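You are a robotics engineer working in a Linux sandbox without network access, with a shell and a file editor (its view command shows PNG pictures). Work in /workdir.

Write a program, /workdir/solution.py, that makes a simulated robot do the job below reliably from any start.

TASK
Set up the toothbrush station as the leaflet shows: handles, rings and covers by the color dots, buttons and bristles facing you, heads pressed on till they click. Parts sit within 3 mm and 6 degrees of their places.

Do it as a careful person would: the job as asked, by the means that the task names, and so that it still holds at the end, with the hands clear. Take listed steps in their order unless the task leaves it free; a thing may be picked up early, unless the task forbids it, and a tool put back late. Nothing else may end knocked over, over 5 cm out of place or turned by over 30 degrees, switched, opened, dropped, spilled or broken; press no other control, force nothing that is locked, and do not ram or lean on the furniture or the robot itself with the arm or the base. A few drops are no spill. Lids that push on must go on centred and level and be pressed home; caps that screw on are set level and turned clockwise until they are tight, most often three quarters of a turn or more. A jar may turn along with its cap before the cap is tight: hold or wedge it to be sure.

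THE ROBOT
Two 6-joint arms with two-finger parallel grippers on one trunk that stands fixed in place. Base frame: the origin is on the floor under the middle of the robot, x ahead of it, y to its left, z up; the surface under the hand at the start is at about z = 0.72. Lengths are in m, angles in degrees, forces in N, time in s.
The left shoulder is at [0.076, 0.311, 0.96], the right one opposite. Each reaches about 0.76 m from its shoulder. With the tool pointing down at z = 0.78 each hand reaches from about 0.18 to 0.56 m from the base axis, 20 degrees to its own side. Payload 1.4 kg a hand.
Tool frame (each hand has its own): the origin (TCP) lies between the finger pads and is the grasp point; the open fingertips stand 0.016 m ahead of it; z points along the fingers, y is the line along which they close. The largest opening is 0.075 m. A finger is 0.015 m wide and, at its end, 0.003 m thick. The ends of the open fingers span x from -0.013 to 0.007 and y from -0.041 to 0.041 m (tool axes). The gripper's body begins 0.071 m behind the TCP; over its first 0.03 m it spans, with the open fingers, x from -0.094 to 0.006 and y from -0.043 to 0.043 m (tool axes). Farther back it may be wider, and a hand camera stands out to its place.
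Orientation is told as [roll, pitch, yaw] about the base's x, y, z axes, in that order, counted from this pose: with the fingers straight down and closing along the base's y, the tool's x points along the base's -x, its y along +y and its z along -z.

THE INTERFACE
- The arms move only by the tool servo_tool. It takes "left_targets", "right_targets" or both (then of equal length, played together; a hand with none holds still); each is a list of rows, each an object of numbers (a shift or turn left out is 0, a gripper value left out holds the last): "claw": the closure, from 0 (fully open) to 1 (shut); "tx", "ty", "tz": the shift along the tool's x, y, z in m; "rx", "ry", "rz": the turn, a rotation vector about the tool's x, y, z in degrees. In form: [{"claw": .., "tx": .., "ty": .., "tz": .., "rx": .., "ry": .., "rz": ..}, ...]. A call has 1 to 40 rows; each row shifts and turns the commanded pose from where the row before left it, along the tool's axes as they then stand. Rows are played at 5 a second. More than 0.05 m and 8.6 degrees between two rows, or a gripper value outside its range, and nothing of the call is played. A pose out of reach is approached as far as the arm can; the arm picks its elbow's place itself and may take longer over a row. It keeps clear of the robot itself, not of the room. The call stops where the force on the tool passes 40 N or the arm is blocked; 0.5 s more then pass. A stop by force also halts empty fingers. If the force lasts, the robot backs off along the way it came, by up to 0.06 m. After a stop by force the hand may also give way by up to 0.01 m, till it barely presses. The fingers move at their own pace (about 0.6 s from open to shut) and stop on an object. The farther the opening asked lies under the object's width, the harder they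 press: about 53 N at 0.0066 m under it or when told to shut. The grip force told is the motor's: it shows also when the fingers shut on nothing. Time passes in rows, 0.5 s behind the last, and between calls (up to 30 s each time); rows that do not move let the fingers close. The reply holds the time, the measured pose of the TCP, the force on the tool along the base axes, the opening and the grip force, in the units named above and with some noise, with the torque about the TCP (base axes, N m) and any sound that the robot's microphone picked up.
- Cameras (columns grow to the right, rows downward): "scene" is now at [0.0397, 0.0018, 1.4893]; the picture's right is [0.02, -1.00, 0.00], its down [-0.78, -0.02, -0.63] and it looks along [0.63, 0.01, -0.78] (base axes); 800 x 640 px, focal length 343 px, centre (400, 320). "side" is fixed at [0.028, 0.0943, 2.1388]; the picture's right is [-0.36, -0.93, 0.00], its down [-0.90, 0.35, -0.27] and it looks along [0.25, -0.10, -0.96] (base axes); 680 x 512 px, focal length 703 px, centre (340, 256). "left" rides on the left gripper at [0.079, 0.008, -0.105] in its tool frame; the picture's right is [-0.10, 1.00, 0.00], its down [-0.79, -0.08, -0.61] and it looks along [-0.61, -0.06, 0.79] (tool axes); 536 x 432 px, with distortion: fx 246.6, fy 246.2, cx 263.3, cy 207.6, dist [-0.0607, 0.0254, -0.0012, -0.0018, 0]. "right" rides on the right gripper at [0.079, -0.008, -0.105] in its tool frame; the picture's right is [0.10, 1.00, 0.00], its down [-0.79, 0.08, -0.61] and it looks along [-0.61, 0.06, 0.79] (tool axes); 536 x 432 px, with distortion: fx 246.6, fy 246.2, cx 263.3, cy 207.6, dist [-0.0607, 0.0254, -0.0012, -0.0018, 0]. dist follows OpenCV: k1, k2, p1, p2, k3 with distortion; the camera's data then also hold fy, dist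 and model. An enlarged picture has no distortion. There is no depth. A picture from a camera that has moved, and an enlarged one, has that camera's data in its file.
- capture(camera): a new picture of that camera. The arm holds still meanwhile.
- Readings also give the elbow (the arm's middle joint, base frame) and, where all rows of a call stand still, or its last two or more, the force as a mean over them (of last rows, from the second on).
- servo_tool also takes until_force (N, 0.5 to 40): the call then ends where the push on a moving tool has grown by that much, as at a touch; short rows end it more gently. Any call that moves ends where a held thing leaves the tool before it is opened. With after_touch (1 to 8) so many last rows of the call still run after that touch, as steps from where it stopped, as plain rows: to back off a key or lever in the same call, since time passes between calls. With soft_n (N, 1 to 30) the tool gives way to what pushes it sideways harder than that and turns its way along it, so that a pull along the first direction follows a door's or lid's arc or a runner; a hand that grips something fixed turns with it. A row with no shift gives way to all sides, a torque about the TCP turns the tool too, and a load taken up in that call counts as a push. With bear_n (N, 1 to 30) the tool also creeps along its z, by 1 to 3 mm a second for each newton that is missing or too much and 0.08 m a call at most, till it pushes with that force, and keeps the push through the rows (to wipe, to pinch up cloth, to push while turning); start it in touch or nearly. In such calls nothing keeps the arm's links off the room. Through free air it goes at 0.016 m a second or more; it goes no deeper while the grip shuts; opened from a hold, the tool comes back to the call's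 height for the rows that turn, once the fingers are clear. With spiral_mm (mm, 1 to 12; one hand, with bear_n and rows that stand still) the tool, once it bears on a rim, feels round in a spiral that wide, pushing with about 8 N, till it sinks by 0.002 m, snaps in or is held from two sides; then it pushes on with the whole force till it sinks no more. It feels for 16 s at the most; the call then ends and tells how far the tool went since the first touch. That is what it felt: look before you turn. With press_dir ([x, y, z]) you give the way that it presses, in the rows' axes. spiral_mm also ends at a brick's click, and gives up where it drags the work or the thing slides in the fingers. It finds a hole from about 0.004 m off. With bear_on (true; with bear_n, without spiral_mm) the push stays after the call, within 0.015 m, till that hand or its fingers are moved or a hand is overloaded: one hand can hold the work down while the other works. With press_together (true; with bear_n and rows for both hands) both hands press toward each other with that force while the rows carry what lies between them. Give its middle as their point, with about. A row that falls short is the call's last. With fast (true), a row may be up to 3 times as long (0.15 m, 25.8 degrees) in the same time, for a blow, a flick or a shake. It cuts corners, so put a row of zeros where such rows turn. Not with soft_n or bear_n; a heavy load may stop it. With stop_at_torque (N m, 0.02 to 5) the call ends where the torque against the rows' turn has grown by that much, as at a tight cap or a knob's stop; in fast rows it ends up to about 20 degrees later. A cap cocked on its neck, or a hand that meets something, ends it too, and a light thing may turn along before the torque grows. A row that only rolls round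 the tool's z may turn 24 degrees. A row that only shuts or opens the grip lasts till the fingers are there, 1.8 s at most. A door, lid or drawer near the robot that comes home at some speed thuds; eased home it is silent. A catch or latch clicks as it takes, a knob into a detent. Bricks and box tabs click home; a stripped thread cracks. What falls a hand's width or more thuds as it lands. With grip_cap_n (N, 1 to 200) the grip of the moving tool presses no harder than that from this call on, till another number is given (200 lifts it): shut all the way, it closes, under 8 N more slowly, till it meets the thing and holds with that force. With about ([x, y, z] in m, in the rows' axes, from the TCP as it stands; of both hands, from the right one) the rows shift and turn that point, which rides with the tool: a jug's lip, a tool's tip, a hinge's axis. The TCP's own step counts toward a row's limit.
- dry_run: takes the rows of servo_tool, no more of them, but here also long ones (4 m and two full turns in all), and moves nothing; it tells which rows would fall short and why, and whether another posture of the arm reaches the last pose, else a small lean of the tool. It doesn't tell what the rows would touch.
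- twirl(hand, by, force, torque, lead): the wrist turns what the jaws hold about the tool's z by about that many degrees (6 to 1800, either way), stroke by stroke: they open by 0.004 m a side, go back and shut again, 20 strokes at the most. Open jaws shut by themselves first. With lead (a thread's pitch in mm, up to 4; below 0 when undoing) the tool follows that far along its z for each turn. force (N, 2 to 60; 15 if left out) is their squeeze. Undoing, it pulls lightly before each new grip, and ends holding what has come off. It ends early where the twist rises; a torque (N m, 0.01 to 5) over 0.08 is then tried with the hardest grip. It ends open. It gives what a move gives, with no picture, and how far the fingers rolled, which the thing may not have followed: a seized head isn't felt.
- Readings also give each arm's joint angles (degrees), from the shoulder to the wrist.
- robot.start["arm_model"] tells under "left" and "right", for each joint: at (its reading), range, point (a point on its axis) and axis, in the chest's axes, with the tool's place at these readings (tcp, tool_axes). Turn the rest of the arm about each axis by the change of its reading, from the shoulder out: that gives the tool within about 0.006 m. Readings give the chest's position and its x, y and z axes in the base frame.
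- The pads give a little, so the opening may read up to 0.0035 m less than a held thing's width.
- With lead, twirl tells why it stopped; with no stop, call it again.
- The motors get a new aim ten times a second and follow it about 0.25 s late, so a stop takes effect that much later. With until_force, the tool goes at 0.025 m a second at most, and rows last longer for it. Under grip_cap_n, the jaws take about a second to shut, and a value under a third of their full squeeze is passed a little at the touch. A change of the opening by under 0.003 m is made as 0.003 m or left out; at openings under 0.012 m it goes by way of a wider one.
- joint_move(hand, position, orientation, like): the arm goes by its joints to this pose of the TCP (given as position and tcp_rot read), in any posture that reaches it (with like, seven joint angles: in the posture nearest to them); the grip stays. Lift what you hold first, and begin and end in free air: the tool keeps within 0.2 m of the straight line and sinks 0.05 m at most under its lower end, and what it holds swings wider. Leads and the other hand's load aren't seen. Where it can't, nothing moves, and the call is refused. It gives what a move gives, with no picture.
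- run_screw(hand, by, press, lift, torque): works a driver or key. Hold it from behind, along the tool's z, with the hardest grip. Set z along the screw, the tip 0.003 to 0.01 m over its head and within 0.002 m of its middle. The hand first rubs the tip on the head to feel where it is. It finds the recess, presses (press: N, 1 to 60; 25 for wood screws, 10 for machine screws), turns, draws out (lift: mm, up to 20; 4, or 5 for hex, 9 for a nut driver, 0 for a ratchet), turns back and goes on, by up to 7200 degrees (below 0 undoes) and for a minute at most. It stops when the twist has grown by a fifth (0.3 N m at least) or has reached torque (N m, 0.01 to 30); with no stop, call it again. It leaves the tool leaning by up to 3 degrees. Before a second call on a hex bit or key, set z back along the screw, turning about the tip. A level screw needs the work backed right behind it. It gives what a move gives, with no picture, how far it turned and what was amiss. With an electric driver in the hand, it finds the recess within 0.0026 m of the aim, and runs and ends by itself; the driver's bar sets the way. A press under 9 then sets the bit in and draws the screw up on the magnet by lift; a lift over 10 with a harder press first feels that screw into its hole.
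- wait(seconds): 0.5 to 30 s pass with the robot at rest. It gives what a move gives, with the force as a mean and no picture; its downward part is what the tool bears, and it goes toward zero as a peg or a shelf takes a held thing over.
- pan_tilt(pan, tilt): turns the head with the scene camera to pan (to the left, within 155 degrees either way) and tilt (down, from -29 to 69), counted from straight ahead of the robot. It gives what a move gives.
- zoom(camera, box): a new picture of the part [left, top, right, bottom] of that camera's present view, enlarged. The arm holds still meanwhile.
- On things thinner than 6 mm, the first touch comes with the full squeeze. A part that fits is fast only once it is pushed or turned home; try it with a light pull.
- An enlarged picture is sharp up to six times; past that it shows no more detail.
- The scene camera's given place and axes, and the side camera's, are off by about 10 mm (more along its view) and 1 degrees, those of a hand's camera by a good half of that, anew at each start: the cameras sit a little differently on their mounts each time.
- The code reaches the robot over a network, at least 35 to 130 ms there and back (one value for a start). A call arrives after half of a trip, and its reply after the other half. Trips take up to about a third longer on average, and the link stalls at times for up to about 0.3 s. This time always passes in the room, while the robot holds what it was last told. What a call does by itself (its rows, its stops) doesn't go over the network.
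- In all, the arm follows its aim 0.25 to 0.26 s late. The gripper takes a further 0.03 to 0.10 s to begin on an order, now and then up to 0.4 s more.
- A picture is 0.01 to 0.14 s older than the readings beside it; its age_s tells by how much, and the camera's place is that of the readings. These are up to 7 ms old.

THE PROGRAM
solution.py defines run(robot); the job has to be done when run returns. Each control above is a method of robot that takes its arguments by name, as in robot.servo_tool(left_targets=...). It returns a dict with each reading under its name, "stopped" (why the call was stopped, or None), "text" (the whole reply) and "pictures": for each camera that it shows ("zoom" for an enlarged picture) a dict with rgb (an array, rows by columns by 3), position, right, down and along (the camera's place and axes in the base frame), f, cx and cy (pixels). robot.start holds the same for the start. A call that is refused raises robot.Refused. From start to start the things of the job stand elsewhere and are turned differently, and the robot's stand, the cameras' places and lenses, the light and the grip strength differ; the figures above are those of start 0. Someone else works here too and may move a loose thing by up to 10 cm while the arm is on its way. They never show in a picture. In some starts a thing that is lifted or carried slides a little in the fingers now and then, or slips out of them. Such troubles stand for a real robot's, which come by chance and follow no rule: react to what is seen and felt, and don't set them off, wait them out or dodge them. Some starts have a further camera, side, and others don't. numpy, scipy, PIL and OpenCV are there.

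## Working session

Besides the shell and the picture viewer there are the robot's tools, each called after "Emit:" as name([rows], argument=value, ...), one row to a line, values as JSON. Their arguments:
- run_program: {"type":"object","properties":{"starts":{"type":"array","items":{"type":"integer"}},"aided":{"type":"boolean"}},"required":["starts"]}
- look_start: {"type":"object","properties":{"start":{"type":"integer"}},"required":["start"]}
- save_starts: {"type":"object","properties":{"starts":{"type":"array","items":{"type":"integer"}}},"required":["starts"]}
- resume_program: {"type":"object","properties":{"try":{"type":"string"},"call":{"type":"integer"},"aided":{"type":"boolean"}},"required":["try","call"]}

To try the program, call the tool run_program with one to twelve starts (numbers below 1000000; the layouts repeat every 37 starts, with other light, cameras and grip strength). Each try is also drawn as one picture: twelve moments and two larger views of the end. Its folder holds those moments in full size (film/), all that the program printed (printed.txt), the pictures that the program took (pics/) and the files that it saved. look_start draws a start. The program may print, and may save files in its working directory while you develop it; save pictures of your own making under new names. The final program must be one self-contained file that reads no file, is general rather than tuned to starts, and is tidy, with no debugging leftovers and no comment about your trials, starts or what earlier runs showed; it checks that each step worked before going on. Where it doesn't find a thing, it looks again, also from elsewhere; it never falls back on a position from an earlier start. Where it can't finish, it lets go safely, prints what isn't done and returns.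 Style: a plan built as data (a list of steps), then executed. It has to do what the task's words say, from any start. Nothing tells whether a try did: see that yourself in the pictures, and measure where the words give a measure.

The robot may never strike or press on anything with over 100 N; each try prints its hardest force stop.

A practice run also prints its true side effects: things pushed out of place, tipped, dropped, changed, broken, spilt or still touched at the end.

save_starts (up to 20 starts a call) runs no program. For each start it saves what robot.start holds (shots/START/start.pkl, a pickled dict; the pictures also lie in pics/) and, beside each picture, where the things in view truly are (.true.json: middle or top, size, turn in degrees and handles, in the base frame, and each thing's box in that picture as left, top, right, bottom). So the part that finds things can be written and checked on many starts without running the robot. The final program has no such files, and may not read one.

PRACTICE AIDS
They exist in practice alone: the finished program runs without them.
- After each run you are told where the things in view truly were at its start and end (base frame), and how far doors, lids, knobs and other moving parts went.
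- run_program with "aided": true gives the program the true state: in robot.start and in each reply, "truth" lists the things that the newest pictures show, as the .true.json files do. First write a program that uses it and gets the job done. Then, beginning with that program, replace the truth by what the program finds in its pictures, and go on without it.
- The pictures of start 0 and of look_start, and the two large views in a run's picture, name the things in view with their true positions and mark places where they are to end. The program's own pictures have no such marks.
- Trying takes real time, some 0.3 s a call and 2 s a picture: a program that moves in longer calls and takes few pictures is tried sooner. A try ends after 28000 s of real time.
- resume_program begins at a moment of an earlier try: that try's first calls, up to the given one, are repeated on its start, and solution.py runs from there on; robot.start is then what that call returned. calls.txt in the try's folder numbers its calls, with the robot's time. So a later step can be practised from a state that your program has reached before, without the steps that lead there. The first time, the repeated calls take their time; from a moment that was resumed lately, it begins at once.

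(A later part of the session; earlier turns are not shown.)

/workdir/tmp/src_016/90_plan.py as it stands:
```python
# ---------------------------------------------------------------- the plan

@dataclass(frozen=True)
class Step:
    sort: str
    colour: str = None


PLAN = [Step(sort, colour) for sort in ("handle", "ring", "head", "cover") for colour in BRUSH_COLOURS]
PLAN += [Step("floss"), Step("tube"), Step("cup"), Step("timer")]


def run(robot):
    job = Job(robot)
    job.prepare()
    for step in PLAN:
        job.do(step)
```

```bash
cd /workdir && ls && wc -l src/*.py && cat solution.py && cat build.py && cat devrun.py
```

```text
__pycache__
build.py
cal0.py
dev.py
devrun.py
dv.py
kin.py
lg.py
lk.py
main.py
pics
rec.py
runs
shots
solution.py
src
start0
tmp
tools.py
vis.py
   162 src/10_geometry.py
   106 src/20_pieces.py
    78 src/25_solids.py
   114 src/30_shapes.py
    78 src/32_kinds.py
    42 src/35_colour.py
   211 src/40_fitting.py
    72 src/45_seeking.py
   263 src/50_arm.py
    85 src/55_routes.py
   306 src/60_scene.py
   210 src/70_grasps.py
   338 src/80_job.py
    72 src/90_plan.py
  2137 total
import sys; sys.path.insert(0,'/workdir')
import devrun
def run(robot):
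    devrun.whole(robot)
"""dev: joins src/*.py into main.py"""
import glob
open('/workdir/main.py','w').write(''.join(open(f).read() for f in sorted(glob.glob('/workdir/src/*.py'))).rstrip()+'\n')
"""dev: logging around main.py"""
import sys,os,time,pickle,traceback,resource; sys.path.insert(0,'/workdir')
import importlib.util
def _load(path):
    spec=importlib.util.spec_from_file_location('main',path); mod=importlib.util.module_from_spec(spec); sys.modules['main']=mod; spec.loader.exec_module(mod); return mod
import main as m
from main import *
np.set_printoptions(suppress=True,linewidth=220,precision=1)
class Spy:
    def __init__(s,robot,n=0): s.robot=robot; s.start=robot.start; s.Refused=robot.Refused; s.n=n; s.t=0; s.truth={}; s.log=[]; s.pics={}
    def __getattr__(s,name):
        if name.startswith('__'): raise AttributeError(name)
        f=getattr(s.robot,name)
        def call(**kw):
            try: r=f(**kw)
            except s.Refused as e: s.n+=1; print(f'{s.n:4d} {s.t:5.0f}s REFUSED',name,str(e)[:200]); raise
            s.n+=1; s.t=r.get('time_s',s.t)
            for t in r.pop('truth',[]) or []: s.truth[t['name']]=dict(t,n=s.n)
            if name=='zoom':
                os.makedirs('raw',exist_ok=True); cv2.imwrite(f'raw/{s.n:04d}.jpg',r['pictures']['zoom']['rgb'][...,::-1],[cv2.IMWRITE_JPEG_QUALITY,95,cv2.IMWRITE_JPEG_SAMPLING_FACTOR,cv2.IMWRITE_JPEG_SAMPLING_FACTOR_444])
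            if r.get('heard') or r.get('stopped'): print(f'{s.n:4d} {s.t:5.0f}s EVENT heard:',r.get('heard'),'stopped:',r.get('stopped'),'widths',r.get('left_grip_width'),r.get('right_grip_width'))
            s.log.append((s.n,name,{k:v for k,v in kw.items() if 'targets' not in k},{k:v for k,v in r.items() if k not in('pictures','text')}))
            return r
        return call
G=dict(spy=None,job=None,out=None,data=[],looks=[])
_print=print
def print(*a): _print(*a,file=G['out'],flush=True)
def f(x):
    if isinstance(x,np.ndarray): return np.array2string(x,precision=1,floatmode='fixed').replace('  ',' ').replace('[ ','[')
    if isinstance(x,(float,np.floating)): return '%.1f'%x
    if isinstance(x,Arm): return x.name
    if isinstance(x,Part): return str(x)[4:]
    return str(x)
def nm(b,S=None):
    S=S or G['job'].scene
    return f(b) if isinstance(b,Part) else 'st' if b is S.station else 'mat' if b is S.mat else 'tool' if any(b is a.tool for a in S.arms) else '?'
ARM=('error','covariance','lag','pulse_lag','command','joints','opening','reading','way_back')
def snapshot(S):
    holders=[None]+[a.tool for a in S.arms]+S.parts
    return pickle.loads(pickle.dumps(dict(base=S.base,head=S.head.local,leaflet=S.leaflet.local,dots=S.dots,gains=S.gains,stands=[(x.local,x.solids[0].__dict__) for x in S.stands],
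        lenses={k:{**{a:b for a,b in v.items() if a!='rgb'},'shape':v['rgb'].shape} for k,v in S.lenses.items()},
        arms=[dict({k:getattr(a,k) for k in ARM},camera=a.camera.local,held=S.parts.index(a.held) if a.held else None,reply={k:v for k,v in a.reply.items() if k not in('pictures','text')}) for a in S.arms],
        parts=[(p.colour,p.state,p.touched,[h is p.parent for h in holders].index(True),p.local,p.covariance) for p in S.parts])))
class Still:
    Refused=KeyError
    def __init__(s,start): s.start=start
    def capture(s,camera): return {'pictures':{camera:s.start['pictures'][camera]}}
def restore(d,robot=None):
    job=Job(Still(pickle.load(open('/workdir/shots/0/start.pkl','rb')))); S=job.scene; S.robot=robot
    S.head.local,S.leaflet.local,S.dots,S.gains=d['head'],d['leaflet'],d['dots'],d['gains']; S.stands=[Frame(l,solids=[Solid(**x)]) for l,x in d['stands']]
    S.lenses={k:dict(v,rgb=np.zeros(v['shape'],np.uint8)) for k,v in d['lenses'].items()}
    holders=[None]+[a.tool for a in S.arms]+S.parts
    for p,(c,st,t,par,l,cov) in zip(S.parts,d['parts']): p.colour,p.state,p.touched,p.parent,p.local,p.covariance=c,st,t,holders[par],l,cov
    for a,x in zip(S.arms,d['arms']):
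        for k in ARM: setattr(a,k,x[k])
        a.camera.local,a.held,a.reply,a.robot=x['camera'],None if x['held'] is None else S.parts[x['held']],x['reply'],robot
    S.stand_at(d['base']); return job
def record(kind,S,views,**more):
    spy=G['spy']; cams={id(c):k for k,c in S.cameras.items()}
    G['looks'].append(dict(more,kind=kind,n=spy.n,views=[(v.n,cams[id(v.frame)],v.focal,v.centre) for v in views],state=snapshot(S),truth=dict(spy.truth)))
def note(tag,*a):
    spy=G['spy']; head=f'{spy.n:4d} {spy.t:5.0f}s'
    if not isinstance(tag,str): return
    if tag=='looking':
        S,arm,views,parts,marks,reach=a; record('look',S,views,arm=S.arms.index(arm),parts=[S.parts.index(p) for p in parts],marks=[S.parts.index(p) for p in marks],reach=reach)
    elif tag=='look':
        views,targets,bodies,shares,free,before=a
        txt=' '.join(f'{nm(b)} {s:.2f}/{l:.0f}' for b,(s,l) in shares.items() if l>15 or b in free)
        txt+=' | '+' '.join(f'{nm(fr)} {f(to_twist(inverse(b[0])@fr.local))}' for fr,b in zip(free,before))
        print(head,'  look',txt)
    elif tag=='survey':
        S,views,gone,missing=a
        if missing:
            record('survey',S,views,missing=[S.parts.index(p) for p in missing])
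            if len(missing)<15: print(head,'SURVEY','; '.join(f(p)+(f' gone from {apply((gone[p][0].world() if gone[p][0] else np.eye(4))@gone[p][1],Z*p.kind.height/2).round()}' if p in gone else '')+(f' at {p.middle().round()} tilt {angle_between(p.local[:3,2],Z):.0f}' if p.state!='unseen' else ' UNSEEN') for p in missing))
    elif tag=='settle': print(head,'    settle',f(a[0]),np.round(a[1],2).tolist())
    elif tag=='camera': print(head,'camera',a[0].name,f(to_twist(inverse(a[0].camera.local)@MOUNT(a[0]))),[round(float(s),2) for d in a[1] for s,_ in d.values()])
    elif tag=='parts':
        print(head,'base',f(to_twist(inverse(a[0].base))),'parts','; '.join(f'{f(p)} '+(f'{p.middle().round().astype(int).tolist()}'+(f' tilt {angle_between(p.local[:3,2],Z):.0f}' if p.local[2,2]<.99 else '') if p.state!='unseen' else 'UNSEEN') for p in a[0].parts if not p.kind.stand or p.state=='unseen'))
    elif tag=='grasp':
        p,g,b=a; h=g.hold
        print(head,'GRASP',f(p),'NONE' if h is None else g.arm.name+' cost %.1f pitch %.0f side %.0f z %.0f open %.0f'%(g.cost,pitch_of(h),np.degrees(np.arctan2(-h[0,1],h[1,1])),h[2,3],g.opening),f'BLOCKED by {b}' if b else '','cpu %.0f'%time.process_time())
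    elif tag=='data': G['data'].append((spy.n,a[0],a[1].name,a[1].held and a[1].held.sort,a[1].held and a[1].held.local,a[1].joints.copy(),*a[2:]))
    elif tag=='trouble': print(head,'TROUBLE',a[0])
    elif tag=='placed': print(head,tag,*[f(x) for x in a]); truth(a[0])
    else: print(head,tag,*[f(x) for x in a])
def MOUNT(arm):
    s=G['spy'].start; return inverse(tool_reading(s,arm.name))@camera_pose(s['pictures'][arm.name]) if arm.name in s.get('pictures',{}) else arm.camera.local
def save(label=''):
    job,spy=G['job'],G['spy']; os.makedirs('states',exist_ok=True)
    pickle.dump(snapshot(job.scene),open(f'states/{spy.n:04d}.pkl','wb')); print(f'{spy.n:4d} {spy.t:5.0f}s == saved',label)
def begin(robot,state=None):
    G['out']=open('log.txt','w'); m.note=note; spy=G['spy']=Spy(robot,int(os.path.basename(state)[:4]) if state else 0)
    vo=Scene.view_of
    def view_of(s,c,p): v=vo(s,c,p); v.n=spy.n; return v
    Scene.view_of=view_of
    job=G['job']=restore(pickle.load(open(state,'rb')),spy) if state else Job(spy)
    return job
def end():
    pickle.dump(G['data'],open('data.pkl','wb')); pickle.dump(G['looks'],open('looks.pkl','wb'))
    pickle.dump(G['spy'].log,open('calls.pkl','wb')); print('cpu %.0f mem %.0f'%(time.process_time(),resource.getrusage(0).ru_maxrss/1e3))
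def truth(part):
    for n,t in G['spy'].truth.items():
        if (part.sort in n or part.sort=='floss' and 'case' in n) and (part.sort=='head' or (part.colour or '') in n) and t['n']>G['spy'].n-3: print('      truth',n,t['n'],t['centre'],t['yaw'],t['tilt'])
def whole(robot,state=None):
    """main.run with logging; with a state it goes on from there"""
    job=begin(robot,state); m.Job=lambda r:job
    if state: job.prepare=lambda:None
    co=m.carry_out
    def carry_out(j,step):
        if step.part.state!='placed': save(f(step.part)+(' aside' if step.home is None else ''))
        co(j,step)
    m.carry_out=carry_out
    try: m.run(G['spy'])
    except Exception: print(traceback.format_exc()); _print('CRASH',traceback.format_exc()[-400:])
    finally: end()
```

```bash
cd /workdir && cat src/80_job.py src/90_plan.py
```

```text
# ---------------------------------------------------------------- actions

# Poses of the left hand as x, y, z, heading and pitch; the right hand's are mirrored.
STATION_VIEWS = ((-60, 90, 190, -25, 10), (-50, 20, 135, 5, 30), (-20, 130, 150, -55, 20))
SEARCH_VIEWS = ((-40, 300, 190, 10, 10), (110, 330, 200, 0, 25), (60, 460, 190, 45, 15), (90, 170, 240, -50, 20))
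SHUT = 4.0
PRESSES = (8, 14, 19, 24, 29, 34)


def viewpoint(arm, x, y, z, heading, pitch):
    return shift(x, y * arm.side, z) @ aimed(heading * arm.side, pitch)


def within(*tolerances):
    """Weights for settling: the three shifts and the three turns may be off by so much."""
    return np.diag(1 / np.array(tolerances, float))


class Job:
    """The things that the arms can do to the parts.  Each raises Trouble if it doesn't work out."""

    def __init__(self, robot):
        self.scene = Scene(robot)
        self.random = np.random.default_rng(0)
        self.misses = 0

    # Moving.

    def travel(self, arm, tool, solids=None):
        """Go to a pose by a way that keeps clear of everything."""
        goal = arm.joints_for(tool)
        if joint_margin(goal) < 1:
            raise Trouble(f"the {arm.name} arm doesn't reach there")
        solids = solids or self.scene.obstacles(arm, [arm.held])
        gaps = partial(arm.gaps, solids=solids + self.scene.other(arm).solids(), load=arm.load())
        for wanted, rounds in ((28, 4), (18, 4), (10, 8), (5, 12)):
            path = find_route(arm, goal, gaps, wanted, rounds, self.random)
            if path is not None:
                note("travel", arm, wanted, gaps(path).min())
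                return arm.follow(paced(path, gaps(path)), free=True)
        raise Trouble(f"the {arm.name} arm finds no clear way")

    @staticmethod
    def glide(arm, tool, speed=7.0):
        """Go to a pose in a straight line."""
        path = tool_line(arm, arm.tool.world(), tool)
        if joint_margin(path[1:]).min() < 0:
            raise Trouble(f"the {arm.name} arm can't go straight there")
        path[0] = arm.joints
        arm.follow(paced(path, np.full(len(path), FAR), speed))

    def withdraw(self, arm):
        """Take the hand out from among things, if that is where it is."""
        way_back, arm.way_back = arm.way_back, None
        if way_back is not None:
            self.glide(arm, way_back)

    def park(self, arm, solids=None):
        tool = self.scene.base @ viewpoint(arm, 256, 470, 1010, 10, 0)
        if norm((tool - arm.tool.world())[:3, 3]) > 40:
            self.travel(arm, tool, solids)

    def park_both(self):
        for arm in self.scene.arms:
            self.park(arm)

    # Finding.

    def prepare(self):
        """Find the station and the parts, and learn where the hands and their cameras truly are."""
        scene = self.scene
        unknown = [box((0, 900), (-700, 700), (0, 860)), box((490, 900), (-400, 400), (0, 1020))]
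        for arm in scene.arms:
            arm.relax()
            self.park(arm, [solid.moved(scene.base) for solid in unknown] + arm.trunk())
        if not scene.find_station():
            raise Trouble("the station doesn't show")
        scene.overview()
        if len(scene.seen()) < len(scene.parts):
            scene.overview(TABLE_HALVES)
        scene.stands = [Frame(shift(*part.local[:2, 3], MAT_Z), solids=[part.kind.stand])
                        for part in scene.seen() if part.kind.stand]
        note("parts", scene)
        for arm in scene.arms:
            found = 0
            for view in STATION_VIEWS:
                self.travel(arm, viewpoint(arm, *view))
                if not found:
                    scene.calibrate_camera(arm)
                found += scene.calibrate_arm(arm)
            self.park(arm)
            if not found:
                raise Trouble(f"the {arm.name} camera doesn't show the station")

    def search(self, part):
        """Look for a part from the head, then with the hands' cameras from nearer by."""
        scene = self.scene
        self.park_both()
        for regions in (MAT_HALVES, TABLE_HALVES):
            scene.overview(regions)
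            if part.state != "unseen":
                return
        for arm in scene.arms:
            for view in SEARCH_VIEWS:
                with suppress(Trouble):
                    self.travel(arm, viewpoint(arm, *view))
                    scene.survey([scene.picture(arm.name)], forget=False)
                if part.state != "unseen":
                    return
            self.park(arm)
        raise Trouble(f"{part} doesn't show anywhere")

    # Taking.

    def approach(self, part, grasp):
        """Bring the open hand in front of a part, and make sure of the part and of the room around it."""
        scene, arm = self.scene, grasp.arm
        before = grasp.hold @ shift(z=-standoff(part, grasp.hold) - FIRST_LOOK)
        self.park(scene.other(arm))
        arm.grip(grasp.opening)
        expected = part.world()
        self.travel(arm, expected @ before)
        scene.overview([MAT_HALVES[int(expected[1, 3] < 0)]], forget=False)
        part.doubt((3, 3, 0.5 + part.kind.peg / 2), 0.3)
        if scene.look(arm, [part], part.points(), 8) < 0.5:
            part.lose()
            scene.survey([scene.picture(arm.name, apply(expected, corners(*[(-110, 110)] * 3)))], forget=False)
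        if part.state == "unseen":
            raise Trouble(f"{part} isn't where it was")
        if not part.kind.period or part.kind.period == 180:
            spin = heading_of(inverse(part.world()) @ expected)
            part.spin(spin - wrap(spin, part.kind.period) if part.kind.period else spin)
        moved = to_twist(inverse(expected @ grasp.hold) @ part.world() @ grasp.hold)
        if norm(moved[:3]) > 12 or norm(moved[3:]) > 15:
            raise Trouble(f"{part} has moved")
        joints = arm.joints_for(np.array(taking(part.world() @ grasp.hold, standoff(part, grasp.hold))))
        if arm.gaps(joints, scene.obstacles(arm, part.chain())).min() < TIGHTEST / 2:
            raise Trouble(f"there is no room to take {part} this way")
        arm.settle(np.eye(4), part.world() @ before, within(2.5, 2, 6, 3, 3, 3), 2)

    def pick(self, part, grasp):
        scene, arm = self.scene, grasp.arm
        self.approach(part, grasp)
        arm.way_back = arm.tool.world()
        self.glide(arm, part.world() @ grasp.hold)
        part.doubt((1, 1, 0.2), 0.2)
        if not scene.look(arm, [part], part.points(), 4):
            part.lose()
            raise Trouble(f"{part} isn't between the fingers")
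        arm.settle(np.eye(4), part.world() @ grasp.hold, within(1.6, 1, 0.3 * part.kind.bites[0] - 0.1, 2.5, 2.5, 2.5))
        arm.grip(0, grip_cap_n=part.kind.squeeze)
        arm.rest()
        note("gripped", part, arm.opening, arm.reply[arm.name + "_finger_force"])
        part.touched, self.misses = True, 0
        if arm.opening < SHUT:
            arm.grip(grasp.opening)
            part.lose()
            raise Trouble(f"the fingers shut on nothing instead of {part}")
        part.attach(arm.tool)
        part.state, arm.held = "held", part
        centre, axis = Z * grasp.hold[2, 3], part.local[:3, 2]
        centred = shift(*apply(part.local, centre) * (1, 0, 1)) @ swing(axis, axis * (1, 0, 1))
        part.reset(centred @ pose(part.local[:3, :3]) @ shift(*-centre), 0, 0)
        arm.way_back = shift(z=LIFT) @ arm.tool.world()
        self.withdraw(arm)
        self.watch(arm, part.points(), 1.5)

    def watch(self, arm, points, slip, place=None):
        """Look at the part in the hand, which may have slipped so far, and at the place it is over."""
        part, stack = arm.held, place.stack if place else ()
        across, along = arm.tool.world()[:3, 1], part.world()[:3, 2]
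        axes = pose(np.c_[unit(np.cross(across, along)), across, along])
        turns = np.array([0.4, 2, 0.5 * bool(part.kind.period)]) * slip
        part.doubt(np.array([1, 0.3, 1]) * slip, turns, axes=axes, about=inverse(part.local)[:3, 3] * Z)
        for host in stack[:1]:
            host.doubt(0.1, (0.2, 0.2, 0.3))
        if arm.opening < SHUT or not self.scene.look(arm, [part, *stack[:1]], points, 3 + 2 * slip, bool(place), stack[1:]):
            raise Trouble(f"{part} doesn't show in the hand")

    # Putting.

    def hover(self, arm, place, turned):
        """Carry the part in the hand to above a place."""
        part = arm.held
        lifted = shift(z=part.kind.hover)
        self.travel(arm, lifted @ place.pose() @ turned @ inverse(part.local))
        mouth = apply(place.pose(), circle(25, part.kind.gate - 10))
        self.watch(arm, np.vstack([part.points(), mouth]), 2, place if place.manner == "home" else None)
        arm.settle(part.local, lifted @ place.pose() @ turned, within(1.5, 1.5, 9, 2, 2, 2 if part.kind.period else 99), 3)

    def line_up(self, arm, place, turned, gap=4.5):
        """Bring the part to where a turn of the shoulder alone takes it into the mouth of its place."""
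        part = arm.held
        for attempt in range(5):
            gate = place.pose() @ turned @ shift(z=part.kind.gate)
            arc = arm.motions(part.local)[:3, 1]
            skew = arc[:2] / arc[2]
            weights = within(part.kind.play, part.kind.play, 3.5, 2, 2, 1.4 if part.kind.period else 99)
            weights[:2, 2] = -skew / part.kind.play
            nudges = arm.settle(part.local, gate @ shift(*skew * gap, gap), weights)
            if attempt and not nudges:
                return
            self.watch(arm, apply(gate, corners((-22, 22), (-22, 22), (-10, 28))), 0.2, place)

    def insert(self, arm, place, turned):
        """Set the part in the hand into its hole or onto its brush, and see how it sits."""
        part, kind = arm.held, arm.held.kind

        def over(height):
            return place.pose() @ turned @ shift(z=height)

        self.hover(arm, place, turned)
        arm.way_back, arm.sounds = arm.tool.world(), []
        for _ in range(4):
            self.glide(arm, over(kind.gate + 5) @ inverse(part.local), 5)
            self.line_up(arm, place, turned)
            note("lined up", part, to_twist(inverse(over(kind.gate)) @ part.world()))
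            arm.sink(part.local, over(kind.gate - 3)[2, 3])
            self.watch(arm, apply(over(kind.gate), corners((-22, 22), (-22, 22), (-10, 40))), 0.8, place)
            note("lowered", part, to_twist(inverse(over(kind.gate)) @ part.world()))
            if part.world()[2, 3] < over(kind.gate - 1.2)[2, 3]:
                break
        else:
            raise Trouble(f"{part} doesn't go in")
        with suppress(Trouble):
            if part.sort != "ring":
                self.glide(arm, shift(*(over(0) - part.world())[:3, 3]) @ arm.tool.world(), 4)
                note("seated", part, to_twist(inverse(over(0)) @ part.world()), arm.reply[arm.name + "_contact_force"])
            if part.sort == "head" and abs(heading_of(turned)) < 1 and can_press(inverse(part.local)):
                self.press(arm)
        self.let_go(arm)
        self.inspect(arm, part, place)

    @staticmethod
    def press(arm):
        """Push the part in the hand along its axis, harder and harder till it clicks."""
        for force in PRESSES:
            if any("snap" in sound for sound in arm.sounds):
                break
            arm.play(np.linspace(arm.commanded(), arm.pushing(arm.held.local, force), 5)[1:])
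            note("press", force, arm.reply[arm.name + "_contact_force"], arm.held.world()[:3, 3], arm.sounds[-1])
        arm.play(np.linspace(arm.commanded(), arm.neutral(arm.joints), 5)[1:])

    def lay_down(self, arm, place, turned):
        """Stand or lay the part in the hand on the table."""
        part, target = arm.held, place.pose() @ turned
        with suppress(Trouble):
            self.hover(arm, place, turned)
        self.travel(arm, shift(z=14) @ target @ inverse(part.local))
        with suppress(Trouble):
            self.glide(arm, shift(z=5) @ target @ inverse(part.local), 5)
            arm.sink(part.local, target[2, 3] - 2)
        self.let_go(arm)
        part.reset(shift(*(part.local - target)[:2, 3]) @ target, (3, 3, 0.5), (0.7, 0.7, 3))
        if not self.scene.look(arm, [part], part.points(), 8):
            part.lose()

    def let_go(self, arm):
        part = arm.held
        arm.rest()
        arm.grip(min(WIDEST, arm.opening + SPARE_OPENING - 3))
        arm.way_back = arm.tool.world() @ shift(z=-standoff(part, inverse(part.local)))
        part.attach(None)
        part.state, arm.held = "loose", None
        arm.rest()
        self.withdraw(arm)

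    def inspect(self, arm, part, place):
        """See whether a part that was just let go sits as it should, and if so, count it as placed."""
        kind, clicked = part.kind, any("snap" in sound for sound in arm.sounds)
        part.attach(place.host())
        seated = place.local @ turn(Z, heading_of(inverse(place.local) @ part.local))
        part.reset(seated, (1, 1, 3), (1.5, 1.5, 2 * bool(kind.period)))
        shown = self.scene.look(arm, [part, *place.stack[:1]], part.points(), 5, True, place.stack[1:])
        off = inverse(place.local) @ part.local
        note("placed", part, to_twist(off))
        askew = abs(wrap(heading_of(off), kind.period)) if kind.period else 0
        sits = norm(off[:2, 3]) < 3 and abs(off[2, 3]) < 2.5 and angle_between(off[:3, 2], Z) < 5 and askew < 4
        if clicked if part.sort == "head" else shown and sits:
            part.state = "placed"
            part.reset(place.local @ turn(Z, heading_of(off)), 0.3, 0.7)
        elif not shown:
            part.lose()
            raise Trouble(f"{part} doesn't show in its place")

    # Whole moves.

    def take(self, part, home, waiting=()):
        """Pick up a part, for its home or else for a spot aside; or first, what is in its way."""
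        scene, places = self.scene, [home] if home else []
        grasp = choose_grasp(scene, part, places)
        if grasp.cost > DETOUR:
            places += spots_for(scene, part)
            grasp = choose_grasp(scene, part, places)
        blocker = find_blocker(scene, part, places, grasp, waiting) if len(waiting) < 2 else None
        note("grasp", part, grasp, blocker)
        if blocker:
            self.take(blocker, None, (*waiting, part))
        elif np.isfinite(grasp.cost):
            self.pick(part, grasp)
        else:
            raise Trouble(f"there is no way to take {part}")

    def put(self, arm, home=None):
        """Put the part in the hand in its home, or aside if it has none or doesn't get there."""
        part = arm.held
        places = spots_for(self.scene, part) + [home] * (home is not None and self.misses < 2)
        cost, place, turned = choose_put(self.scene, arm, places, home)
        note("put", part, cost, place.manner, place.pose()[:3, 3], heading_of(turned))
        if not np.isfinite(cost):
            raise Trouble(f"{part} can't be put anywhere as it is held")
        self.misses += 1
        (self.insert if place.manner == "home" else self.lay_down)(arm, place, turned)

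    def advance(self, part, home):
        """One move toward having a part in its home, or aside if none is given; True if that part was moved."""
        scene = self.scene
        if not scene.holder():
            if part.state == "unseen" or scene.overview():
                self.search(part)
            self.take(part, home)
        arm = scene.holder()
        wanted = arm.held is part
        self.put(arm, home if wanted else None)
        return wanted

    def recover(self):
        """After trouble: notice if a part has left the hand, and take the hands clear."""
        for arm in self.scene.arms:
            with suppress(Trouble):
                if arm.held:
                    arm.rest()
                if arm.held and arm.opening < SHUT:
                    arm.held.lose()
                    arm.held = None
                self.withdraw(arm)


# ---------------------------------------------------------------- the plan

BRUSH_ORDER = ("handle", "ring", "head", "cover")
FRONT_ORDER = ("floss", "tube", "cup", "timer")
MOVES_PER_STEP = 9


@dataclass
class Step:
    """Bring a part to its home, or without one, set it aside."""

    part: Part
    home: Place = None


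def make_plan(scene):
    """The leaflet's steps in order; ahead of them, setting aside what the brushes would hem in."""
    parts = {sort: [part for part in scene.parts if part.sort == sort] for sort in KINDS}
    for head, colour in zip(sorted(parts["head"], key=lambda head: head.local[1, 3]), sorted(scene.dots, key=scene.dots.get)):
        head.colour = colour
    steps, stacks = [], dict.fromkeys(scene.dots, ())
    for sort in BRUSH_ORDER:
        for part in sorted(parts[sort], key=lambda part: -abs(part.local[1, 3])):
            stack = stacks[part.colour]
            at = (0, 0) if stack else (BRUSH_ROW, scene.dots[part.colour])
            steps.append(Step(part, Place(shift(*at, part.kind.seat), stack)))
            stacks[part.colour] = (*stack, part)
    front = [Step(part, Place(shift(FRONT_ROW, FRONT_PLACES[sort], part.kind.seat)))
             for sort in FRONT_ORDER for part in parts[sort]]
    hemmed_in = [Step(step.part) for step in front if would_be_hemmed_in(scene, step.part, step.home)]
    return hemmed_in + steps + front


def carry_out(job, step):
    part, home = step.part, step.home
    for _ in range(MOVES_PER_STEP):
        if part.state == "placed" or home and any(below.state != "placed" for below in home.stack):
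            return
        try:
            if job.advance(part, home) and home is None:
                return
        except Trouble as trouble:
            print(f"Working on {part}: {trouble}.")
            note("trouble", trouble)
            job.recover()


def clear_away(job):
    """Put down whatever is still held and take the hands clear."""
    for arm in job.scene.arms:
        for _ in range(3):
            try:
                if arm.held:
                    job.put(arm)
                job.park(arm)
            except Trouble:
                job.recover()


def run(robot):
    job = Job(robot)
    try:
        job.prepare()
    except Trouble as trouble:
        print(f"Nothing is done: {trouble}.")
        return
    plan = make_plan(job.scene)
    for step in plan:
        carry_out(job, step)
    clear_away(job)
    missing = [str(part) for part in job.scene.parts if part.state != "placed"]
    print("Not in place: " + ", ".join(missing) + "." if missing else "The station is set up.")
```

Emit:
run_program(starts=[0,1,5,7], aided=true)

```text
start 0: the program ran to its end; ended at 1113 s after 872 calls; force stops 0; side effects: none; picture: runs/017_start0/film.png
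truly, at the start (base frame, m): blue toothbrush handle middle [0.4, -0.294, 0.745], turned -90.0 degrees; blue name ring middle [0.579, 0.16, 0.743], turned -90.0 degrees; blue bristle cover middle [0.572, -0.335, 0.747], turned 139.0 degrees; green toothbrush handle middle [0.401, 0.321, 0.745], turned -90.0 degrees; green name ring middle [0.579, -0.252, 0.743], turned -90.0 degrees; green bristle cover middle [0.532, 0.291, 0.747], turned 0.0 degrees; pink toothbrush handle middle [0.401, 0.256, 0.745], turned -90.0 degrees; pink name ring middle [0.579, -0.2, 0.743], turned -90.0 degrees; pink bristle cover middle [0.572, 0.325, 0.747], turned -90.0 degrees; yellow toothbrush handle middle [0.4, -0.36, 0.745], turned -90.0 degrees; yellow name ring middle [0.579, 0.212, 0.743], turned -90.0 degrees; yellow bristle cover middle [0.517, -0.315, 0.747], turned -90.0 degrees; small toothpaste tube middle [0.346, 0.191, 0.781], turned -169.0 degrees; purple floss case middle [0.531, -0.022, 0.757], turned -96.0 degrees; red sand timer middle [0.383, -0.213, 0.767], turned -122.0 degrees; teal rinse cup middle [0.578, -0.133, 0.756], turned -176.0 degrees
truly, at the end (base frame, m): blue toothbrush handle middle [0.437, 0.073, 0.813], turned -86.0 degrees; blue name ring middle [0.437, 0.073, 0.865], turned -94.0 degrees; blue bristle cover middle [0.437, 0.074, 0.923], turned -159.0 degrees; green toothbrush handle middle [0.437, 0.011, 0.813], turned -89.0 degrees; green name ring middle [0.437, 0.011, 0.865], turned -14.0 degrees; green bristle cover middle [0.436, 0.011, 0.923], turned -79.0 degrees; pink toothbrush handle middle [0.437, -0.051, 0.813], turned -88.0 degrees; pink name ring middle [0.437, -0.051, 0.865], turned -39.0 degrees; pink bristle cover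 middle [0.437, -0.052, 0.922], turned -177.0 degrees; yellow toothbrush handle middle [0.437, -0.113, 0.813], turned -92.0 degrees; yellow name ring middle [0.437, -0.113, 0.865], turned -136.0 degrees; yellow bristle cover middle [0.437, -0.113, 0.923], turned -33.0 degrees; small toothpaste tube middle [0.371, 0.076, 0.789], turned -90.0 degrees; purple floss case middle [0.372, 0.011, 0.765], turned -91.0 degrees; red sand timer middle [0.371, -0.054, 0.775], turned -62.0 degrees; teal rinse cup middle [0.372, -0.113, 0.764], turned 168.0 degrees
Working on the cup: the cup doesn't show in the hand.
Working on the cup: the cup doesn't show in the hand.
Working on the cup: the cup isn't between the fingers.
The station is set up.

start 1: the program ran to its end; ended at 71 s after 50 calls; force stops 0; side effects: none; picture: runs/017_start1/film.png
truly, at the start (base frame, m): blue toothbrush handle middle [0.3, -0.294, 0.745], turned -90.0 degrees; blue name ring middle [0.479, 0.16, 0.743], turned -90.0 degrees; blue bristle cover middle [0.466, -0.371, 0.747], turned -143.0 degrees; green toothbrush handle middle [0.301, 0.321, 0.745], turned -90.0 degrees; green name ring middle [0.479, -0.252, 0.743], turned -90.0 degrees; green bristle cover middle [0.417, 0.275, 0.747], turned -90.0 degrees; pink toothbrush handle middle [0.301, 0.256, 0.745], turned -90.0 degrees; pink name ring middle [0.479, -0.2, 0.743], turned -90.0 degrees; pink bristle cover middle [0.434, 0.377, 0.747], turned 92.0 degrees; yellow toothbrush handle middle [0.3, -0.361, 0.745], turned -90.0 degrees; yellow name ring middle [0.479, 0.212, 0.743], turned -90.0 degrees; yellow bristle cover middle [0.417, -0.315, 0.747], turned -90.0 degrees; small toothpaste tube middle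 [0.362, 0.16, 0.781], turned -156.0 degrees; purple floss case middle [0.494, -0.168, 0.757], turned -176.0 degrees; red sand timer middle [0.237, -0.193, 0.767], turned 60.0 degrees; teal rinse cup middle [0.57, -0.282, 0.744], turned 90.0 degrees
truly, at the end (base frame, m): blue toothbrush handle middle [0.3, -0.294, 0.745], turned -90.0 degrees; blue name ring middle [0.479, 0.16, 0.743], turned -90.0 degrees; blue bristle cover middle [0.466, -0.371, 0.747], turned -143.0 degrees; green toothbrush handle middle [0.301, 0.321, 0.745], turned -90.0 degrees; green name ring middle [0.479, -0.252, 0.743], turned -90.0 degrees; green bristle cover middle [0.417, 0.275, 0.747], turned -90.0 degrees; pink toothbrush handle middle [0.301, 0.256, 0.745], turned -90.0 degrees; pink name ring middle [0.479, -0.2, 0.743], turned -90.0 degrees; pink bristle cover middle [0.434, 0.377, 0.747], turned 92.0 degrees; yellow toothbrush handle middle [0.3, -0.361, 0.745], turned -90.0 degrees; yellow name ring middle [0.479, 0.212, 0.743], turned -90.0 degrees; yellow bristle cover middle [0.417, -0.315, 0.747], turned -90.0 degrees; small toothpaste tube middle [0.362, 0.16, 0.781], turned -156.0 degrees; purple floss case middle [0.494, -0.168, 0.757], turned -176.0 degrees; red sand timer middle [0.237, -0.193, 0.767], turned 60.0 degrees; teal rinse cup middle [0.57, -0.282, 0.744], turned 90.0 degrees
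Nothing is done: the right arm doesn't reach there.

start 5: the program ran to its end; ended at 1469 s after 1057 calls; force stops 0; side effects: none; picture: runs/017_start5/film.png
truly, at the start (base frame, m): blue toothbrush handle middle [0.35, -0.244, 0.745], turned -90.0 degrees; blue name ring middle [0.529, 0.21, 0.743], turned -90.0 degrees; blue bristle cover middle [0.553, -0.354, 0.747], turned 162.0 degrees; green toothbrush handle middle [0.351, 0.371, 0.745], turned -90.0 degrees; green name ring middle [0.529, -0.202, 0.743], turned -90.0 degrees; green bristle cover middle [0.467, 0.325, 0.747], turned -90.0 degrees; pink toothbrush handle middle [0.351, 0.306, 0.745], turned -90.0 degrees; pink name ring middle [0.529, -0.15, 0.743], turned -90.0 degrees; pink bristle cover middle [0.542, 0.456, 0.732], turned 1.0 degrees; yellow toothbrush handle middle [0.35, -0.31, 0.745], turned -90.0 degrees; yellow name ring middle [0.529, 0.262, 0.743], turned -90.0 degrees; yellow bristle cover middle [0.498, -0.268, 0.747], turned 159.0 degrees; small toothpaste tube middle [0.351, 0.254, 0.781], turned 38.0 degrees; purple floss case middle [0.448, 0.109, 0.757], turned 97.0 degrees; red sand timer middle [0.582, -0.066, 0.757], turned 109.0 degrees; teal rinse cup middle [0.526, 0.067, 0.756], turned -176.0 degrees
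truly, at the end (base frame, m): blue toothbrush handle middle [0.387, 0.123, 0.813], turned -87.0 degrees; blue name ring middle [0.387, 0.123, 0.865], turned -102.0 degrees; blue bristle cover middle [0.387, 0.125, 0.923], turned -73.0 degrees; green toothbrush handle middle [0.387, 0.062, 0.813], turned -90.0 degrees; green name ring middle [0.387, 0.061, 0.865], turned -16.0 degrees; green bristle cover middle [0.388, 0.061, 0.923], turned -159.0 degrees; pink toothbrush handle middle [0.386, -0.001, 0.813], turned -90.0 degrees; pink name ring middle [0.386, -0.001, 0.865], turned -44.0 degrees; pink bristle cover middle [0.386, -0.003, 0.923], turned -15.0 degrees; yellow toothbrush handle middle [0.386, -0.063, 0.813], turned -91.0 degrees; yellow name ring middle [0.386, -0.063, 0.865], turned -150.0 degrees; yellow bristle cover middle [0.386, -0.063, 0.923], turned -140.0 degrees; small toothpaste tube middle [0.321, 0.126, 0.789], turned -112.0 degrees; purple floss case middle [0.357, 0.565, 0.745], turned 135.0 degrees; red sand timer middle [0.584, -0.066, 0.755], turned 112.0 degrees; teal rinse cup middle [0.353, -0.505, 0.744], turned 62.0 degrees
Working on the timer: there is no way to take the timer.
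Working on the timer: there is no way to take the timer.
Working on the timer: there is no way to take the timer.
Working on the timer: there is no way to take the timer.
Working on the timer: there is no way to take the timer.
Working on the timer: there is no way to take the timer.
Working on the timer: there is no way to take the timer.
Working on the timer: there is no way to take the timer.
Working on the timer: there is no way to take the timer.
Working on the floss: the floss isn't where it was.
Working on the floss: the floss doesn't show anywhere.
Working on the floss: the floss doesn't show anywhere.
Working on the floss: the floss isn't where it was.
Working on the floss: the floss doesn't show anywhere.
Working on the floss: the floss isn't where it was.
Working on the floss: the floss isn't where it was.
Working on the floss: the floss doesn't show anywhere.
Working on the floss: the floss doesn't show anywhere.
Working on the tube: there is no room to take the tube this way.
Working on the tube: the tube doesn't show in the hand.
Working on the cup: the cup doesn't show in the hand.
Working on the cup: the cup doesn't show in the hand.
Working on the cup: the cup isn't between the fingers.
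Working on the cup: the cup isn't between the fingers.
Working on the cup: the cup isn't between the fingers.
Working on the cup: the cup isn't between the fingers.
Working on the cup: the cup isn't between the fingers.
Working on the cup: the cup isn't between the fingers.
Working on the timer: there is no way to take the timer.
Working on the timer: there is no way to take the timer.
Working on the timer: there is no way to take the timer.
Working on the timer: there is no way to take the timer.
Working on the timer: there is no way to take the timer.
Working on the timer: there is no way to take the timer.
Working on the timer: there is no way to take the timer.
Working on the timer: there is no way to take the timer.
Working on the timer: there is no way to take the timer.
Not in place: the cup, the floss, the timer.

start 7: the program ran to its end; ended at 1417 s after 1057 calls; force stops 0; side effects: none; picture: runs/017_start7/film.png
truly, at the start (base frame, m): blue toothbrush handle middle [0.35, -0.344, 0.745], turned -90.0 degrees; blue name ring middle [0.529, 0.11, 0.743], turned -90.0 degrees; blue bristle cover middle [0.573, -0.45, 0.732], turned 85.0 degrees; green toothbrush handle middle [0.351, 0.271, 0.745], turned -90.0 degrees; green name ring middle [0.529, -0.302, 0.743], turned -90.0 degrees; green bristle cover middle [0.467, 0.225, 0.747], turned -90.0 degrees; pink toothbrush handle middle [0.351, 0.206, 0.745], turned -90.0 degrees; pink name ring middle [0.529, -0.25, 0.743], turned -90.0 degrees; pink bristle cover middle [0.518, 0.35, 0.735], turned -148.0 degrees; yellow toothbrush handle middle [0.35, -0.411, 0.745], turned -90.0 degrees; yellow name ring middle [0.529, 0.162, 0.743], turned -90.0 degrees; yellow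 bristle cover middle [0.467, -0.365, 0.747], turned -90.0 degrees; small toothpaste tube middle [0.335, 0.154, 0.781], turned -105.0 degrees; purple floss case middle [0.457, -0.045, 0.757], turned -123.0 degrees; red sand timer middle [0.287, -0.235, 0.767], turned 40.0 degrees; teal rinse cup middle [0.5, -0.142, 0.756], turned -96.0 degrees
truly, at the end (base frame, m): blue toothbrush handle middle [0.387, 0.023, 0.813], turned -88.0 degrees; blue name ring middle [0.386, 0.023, 0.865], turned -116.0 degrees; blue bristle cover middle [0.573, -0.45, 0.732], turned 85.0 degrees; green toothbrush handle middle [0.387, -0.039, 0.813], turned -89.0 degrees; green name ring middle [0.387, -0.04, 0.865], turned -27.0 degrees; green bristle cover middle [0.388, -0.04, 0.923], turned -135.0 degrees; pink toothbrush handle middle [0.386, -0.101, 0.813], turned -91.0 degrees; pink name ring middle [0.386, -0.102, 0.865], turned -61.0 degrees; pink bristle cover middle [0.387, -0.102, 0.923], turned 179.0 degrees; yellow toothbrush handle middle [0.387, -0.164, 0.813], turned -90.0 degrees; yellow name ring middle [0.387, -0.164, 0.865], turned -129.0 degrees; yellow bristle cover middle [0.387, -0.163, 0.923], turned -29.0 degrees; small toothpaste tube middle [0.32, 0.025, 0.789], turned -90.0 degrees; purple floss case middle [0.457, -0.045, 0.757], turned -123.0 degrees; red sand timer middle [0.321, -0.105, 0.775], turned 55.0 degrees; teal rinse cup middle [0.283, -0.607, 0.744], turned -170.0 degrees
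Working on the floss: there is no way to take the floss.
Working on the floss: there is no way to take the floss.
Working on the floss: there is no way to take the floss.
Working on the floss: there is no way to take the floss.
Working on the floss: there is no way to take the floss.
Working on the floss: there is no way to take the floss.
Working on the floss: there is no way to take the floss.
Working on the floss: there is no way to take the floss.
Working on the blue cover: the blue cover isn't where it was.
Working on the blue cover: the blue cover isn't where it was.
Working on the blue cover: the blue cover isn't where it was.
Working on the blue cover: the blue cover isn't where it was.
Working on the blue cover: the blue cover isn't where it was.
Working on the blue cover: the blue cover isn't where it was.
Working on the blue cover: the blue cover isn't where it was.
Working on the blue cover: the blue cover isn't where it was.
Working on the blue cover: the blue cover isn't where it was.
Working on the floss: there is no way to take the floss.
Working on the floss: there is no way to take the floss.
Working on the floss: there is no way to take the floss.
Working on the floss: there is no way to take the floss.
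Working on the floss: there is no way to take the floss.
Working on the floss: there is no way to take the floss.
Working on the floss: there is no way to take the floss.
Working on the floss: there is no way to take the floss.
Working on the floss: there is no way to take the floss.
Working on the cup: the cup isn't where it was.
Working on the cup: the cup isn't between the fingers.
Working on the cup: the cup isn't where it was.
Working on the cup: the cup isn't where it was.
Working on the cup: the cup isn't where it was.
Working on the cup: the cup isn't where it was.
Working on the cup: the cup isn't where it was.
Working on the cup: the cup isn't where it was.
Working on the cup: the cup isn't where it was.
Not in place: the cup, the floss, the blue cover.
```

View /workdir/runs/017_start0/film.png

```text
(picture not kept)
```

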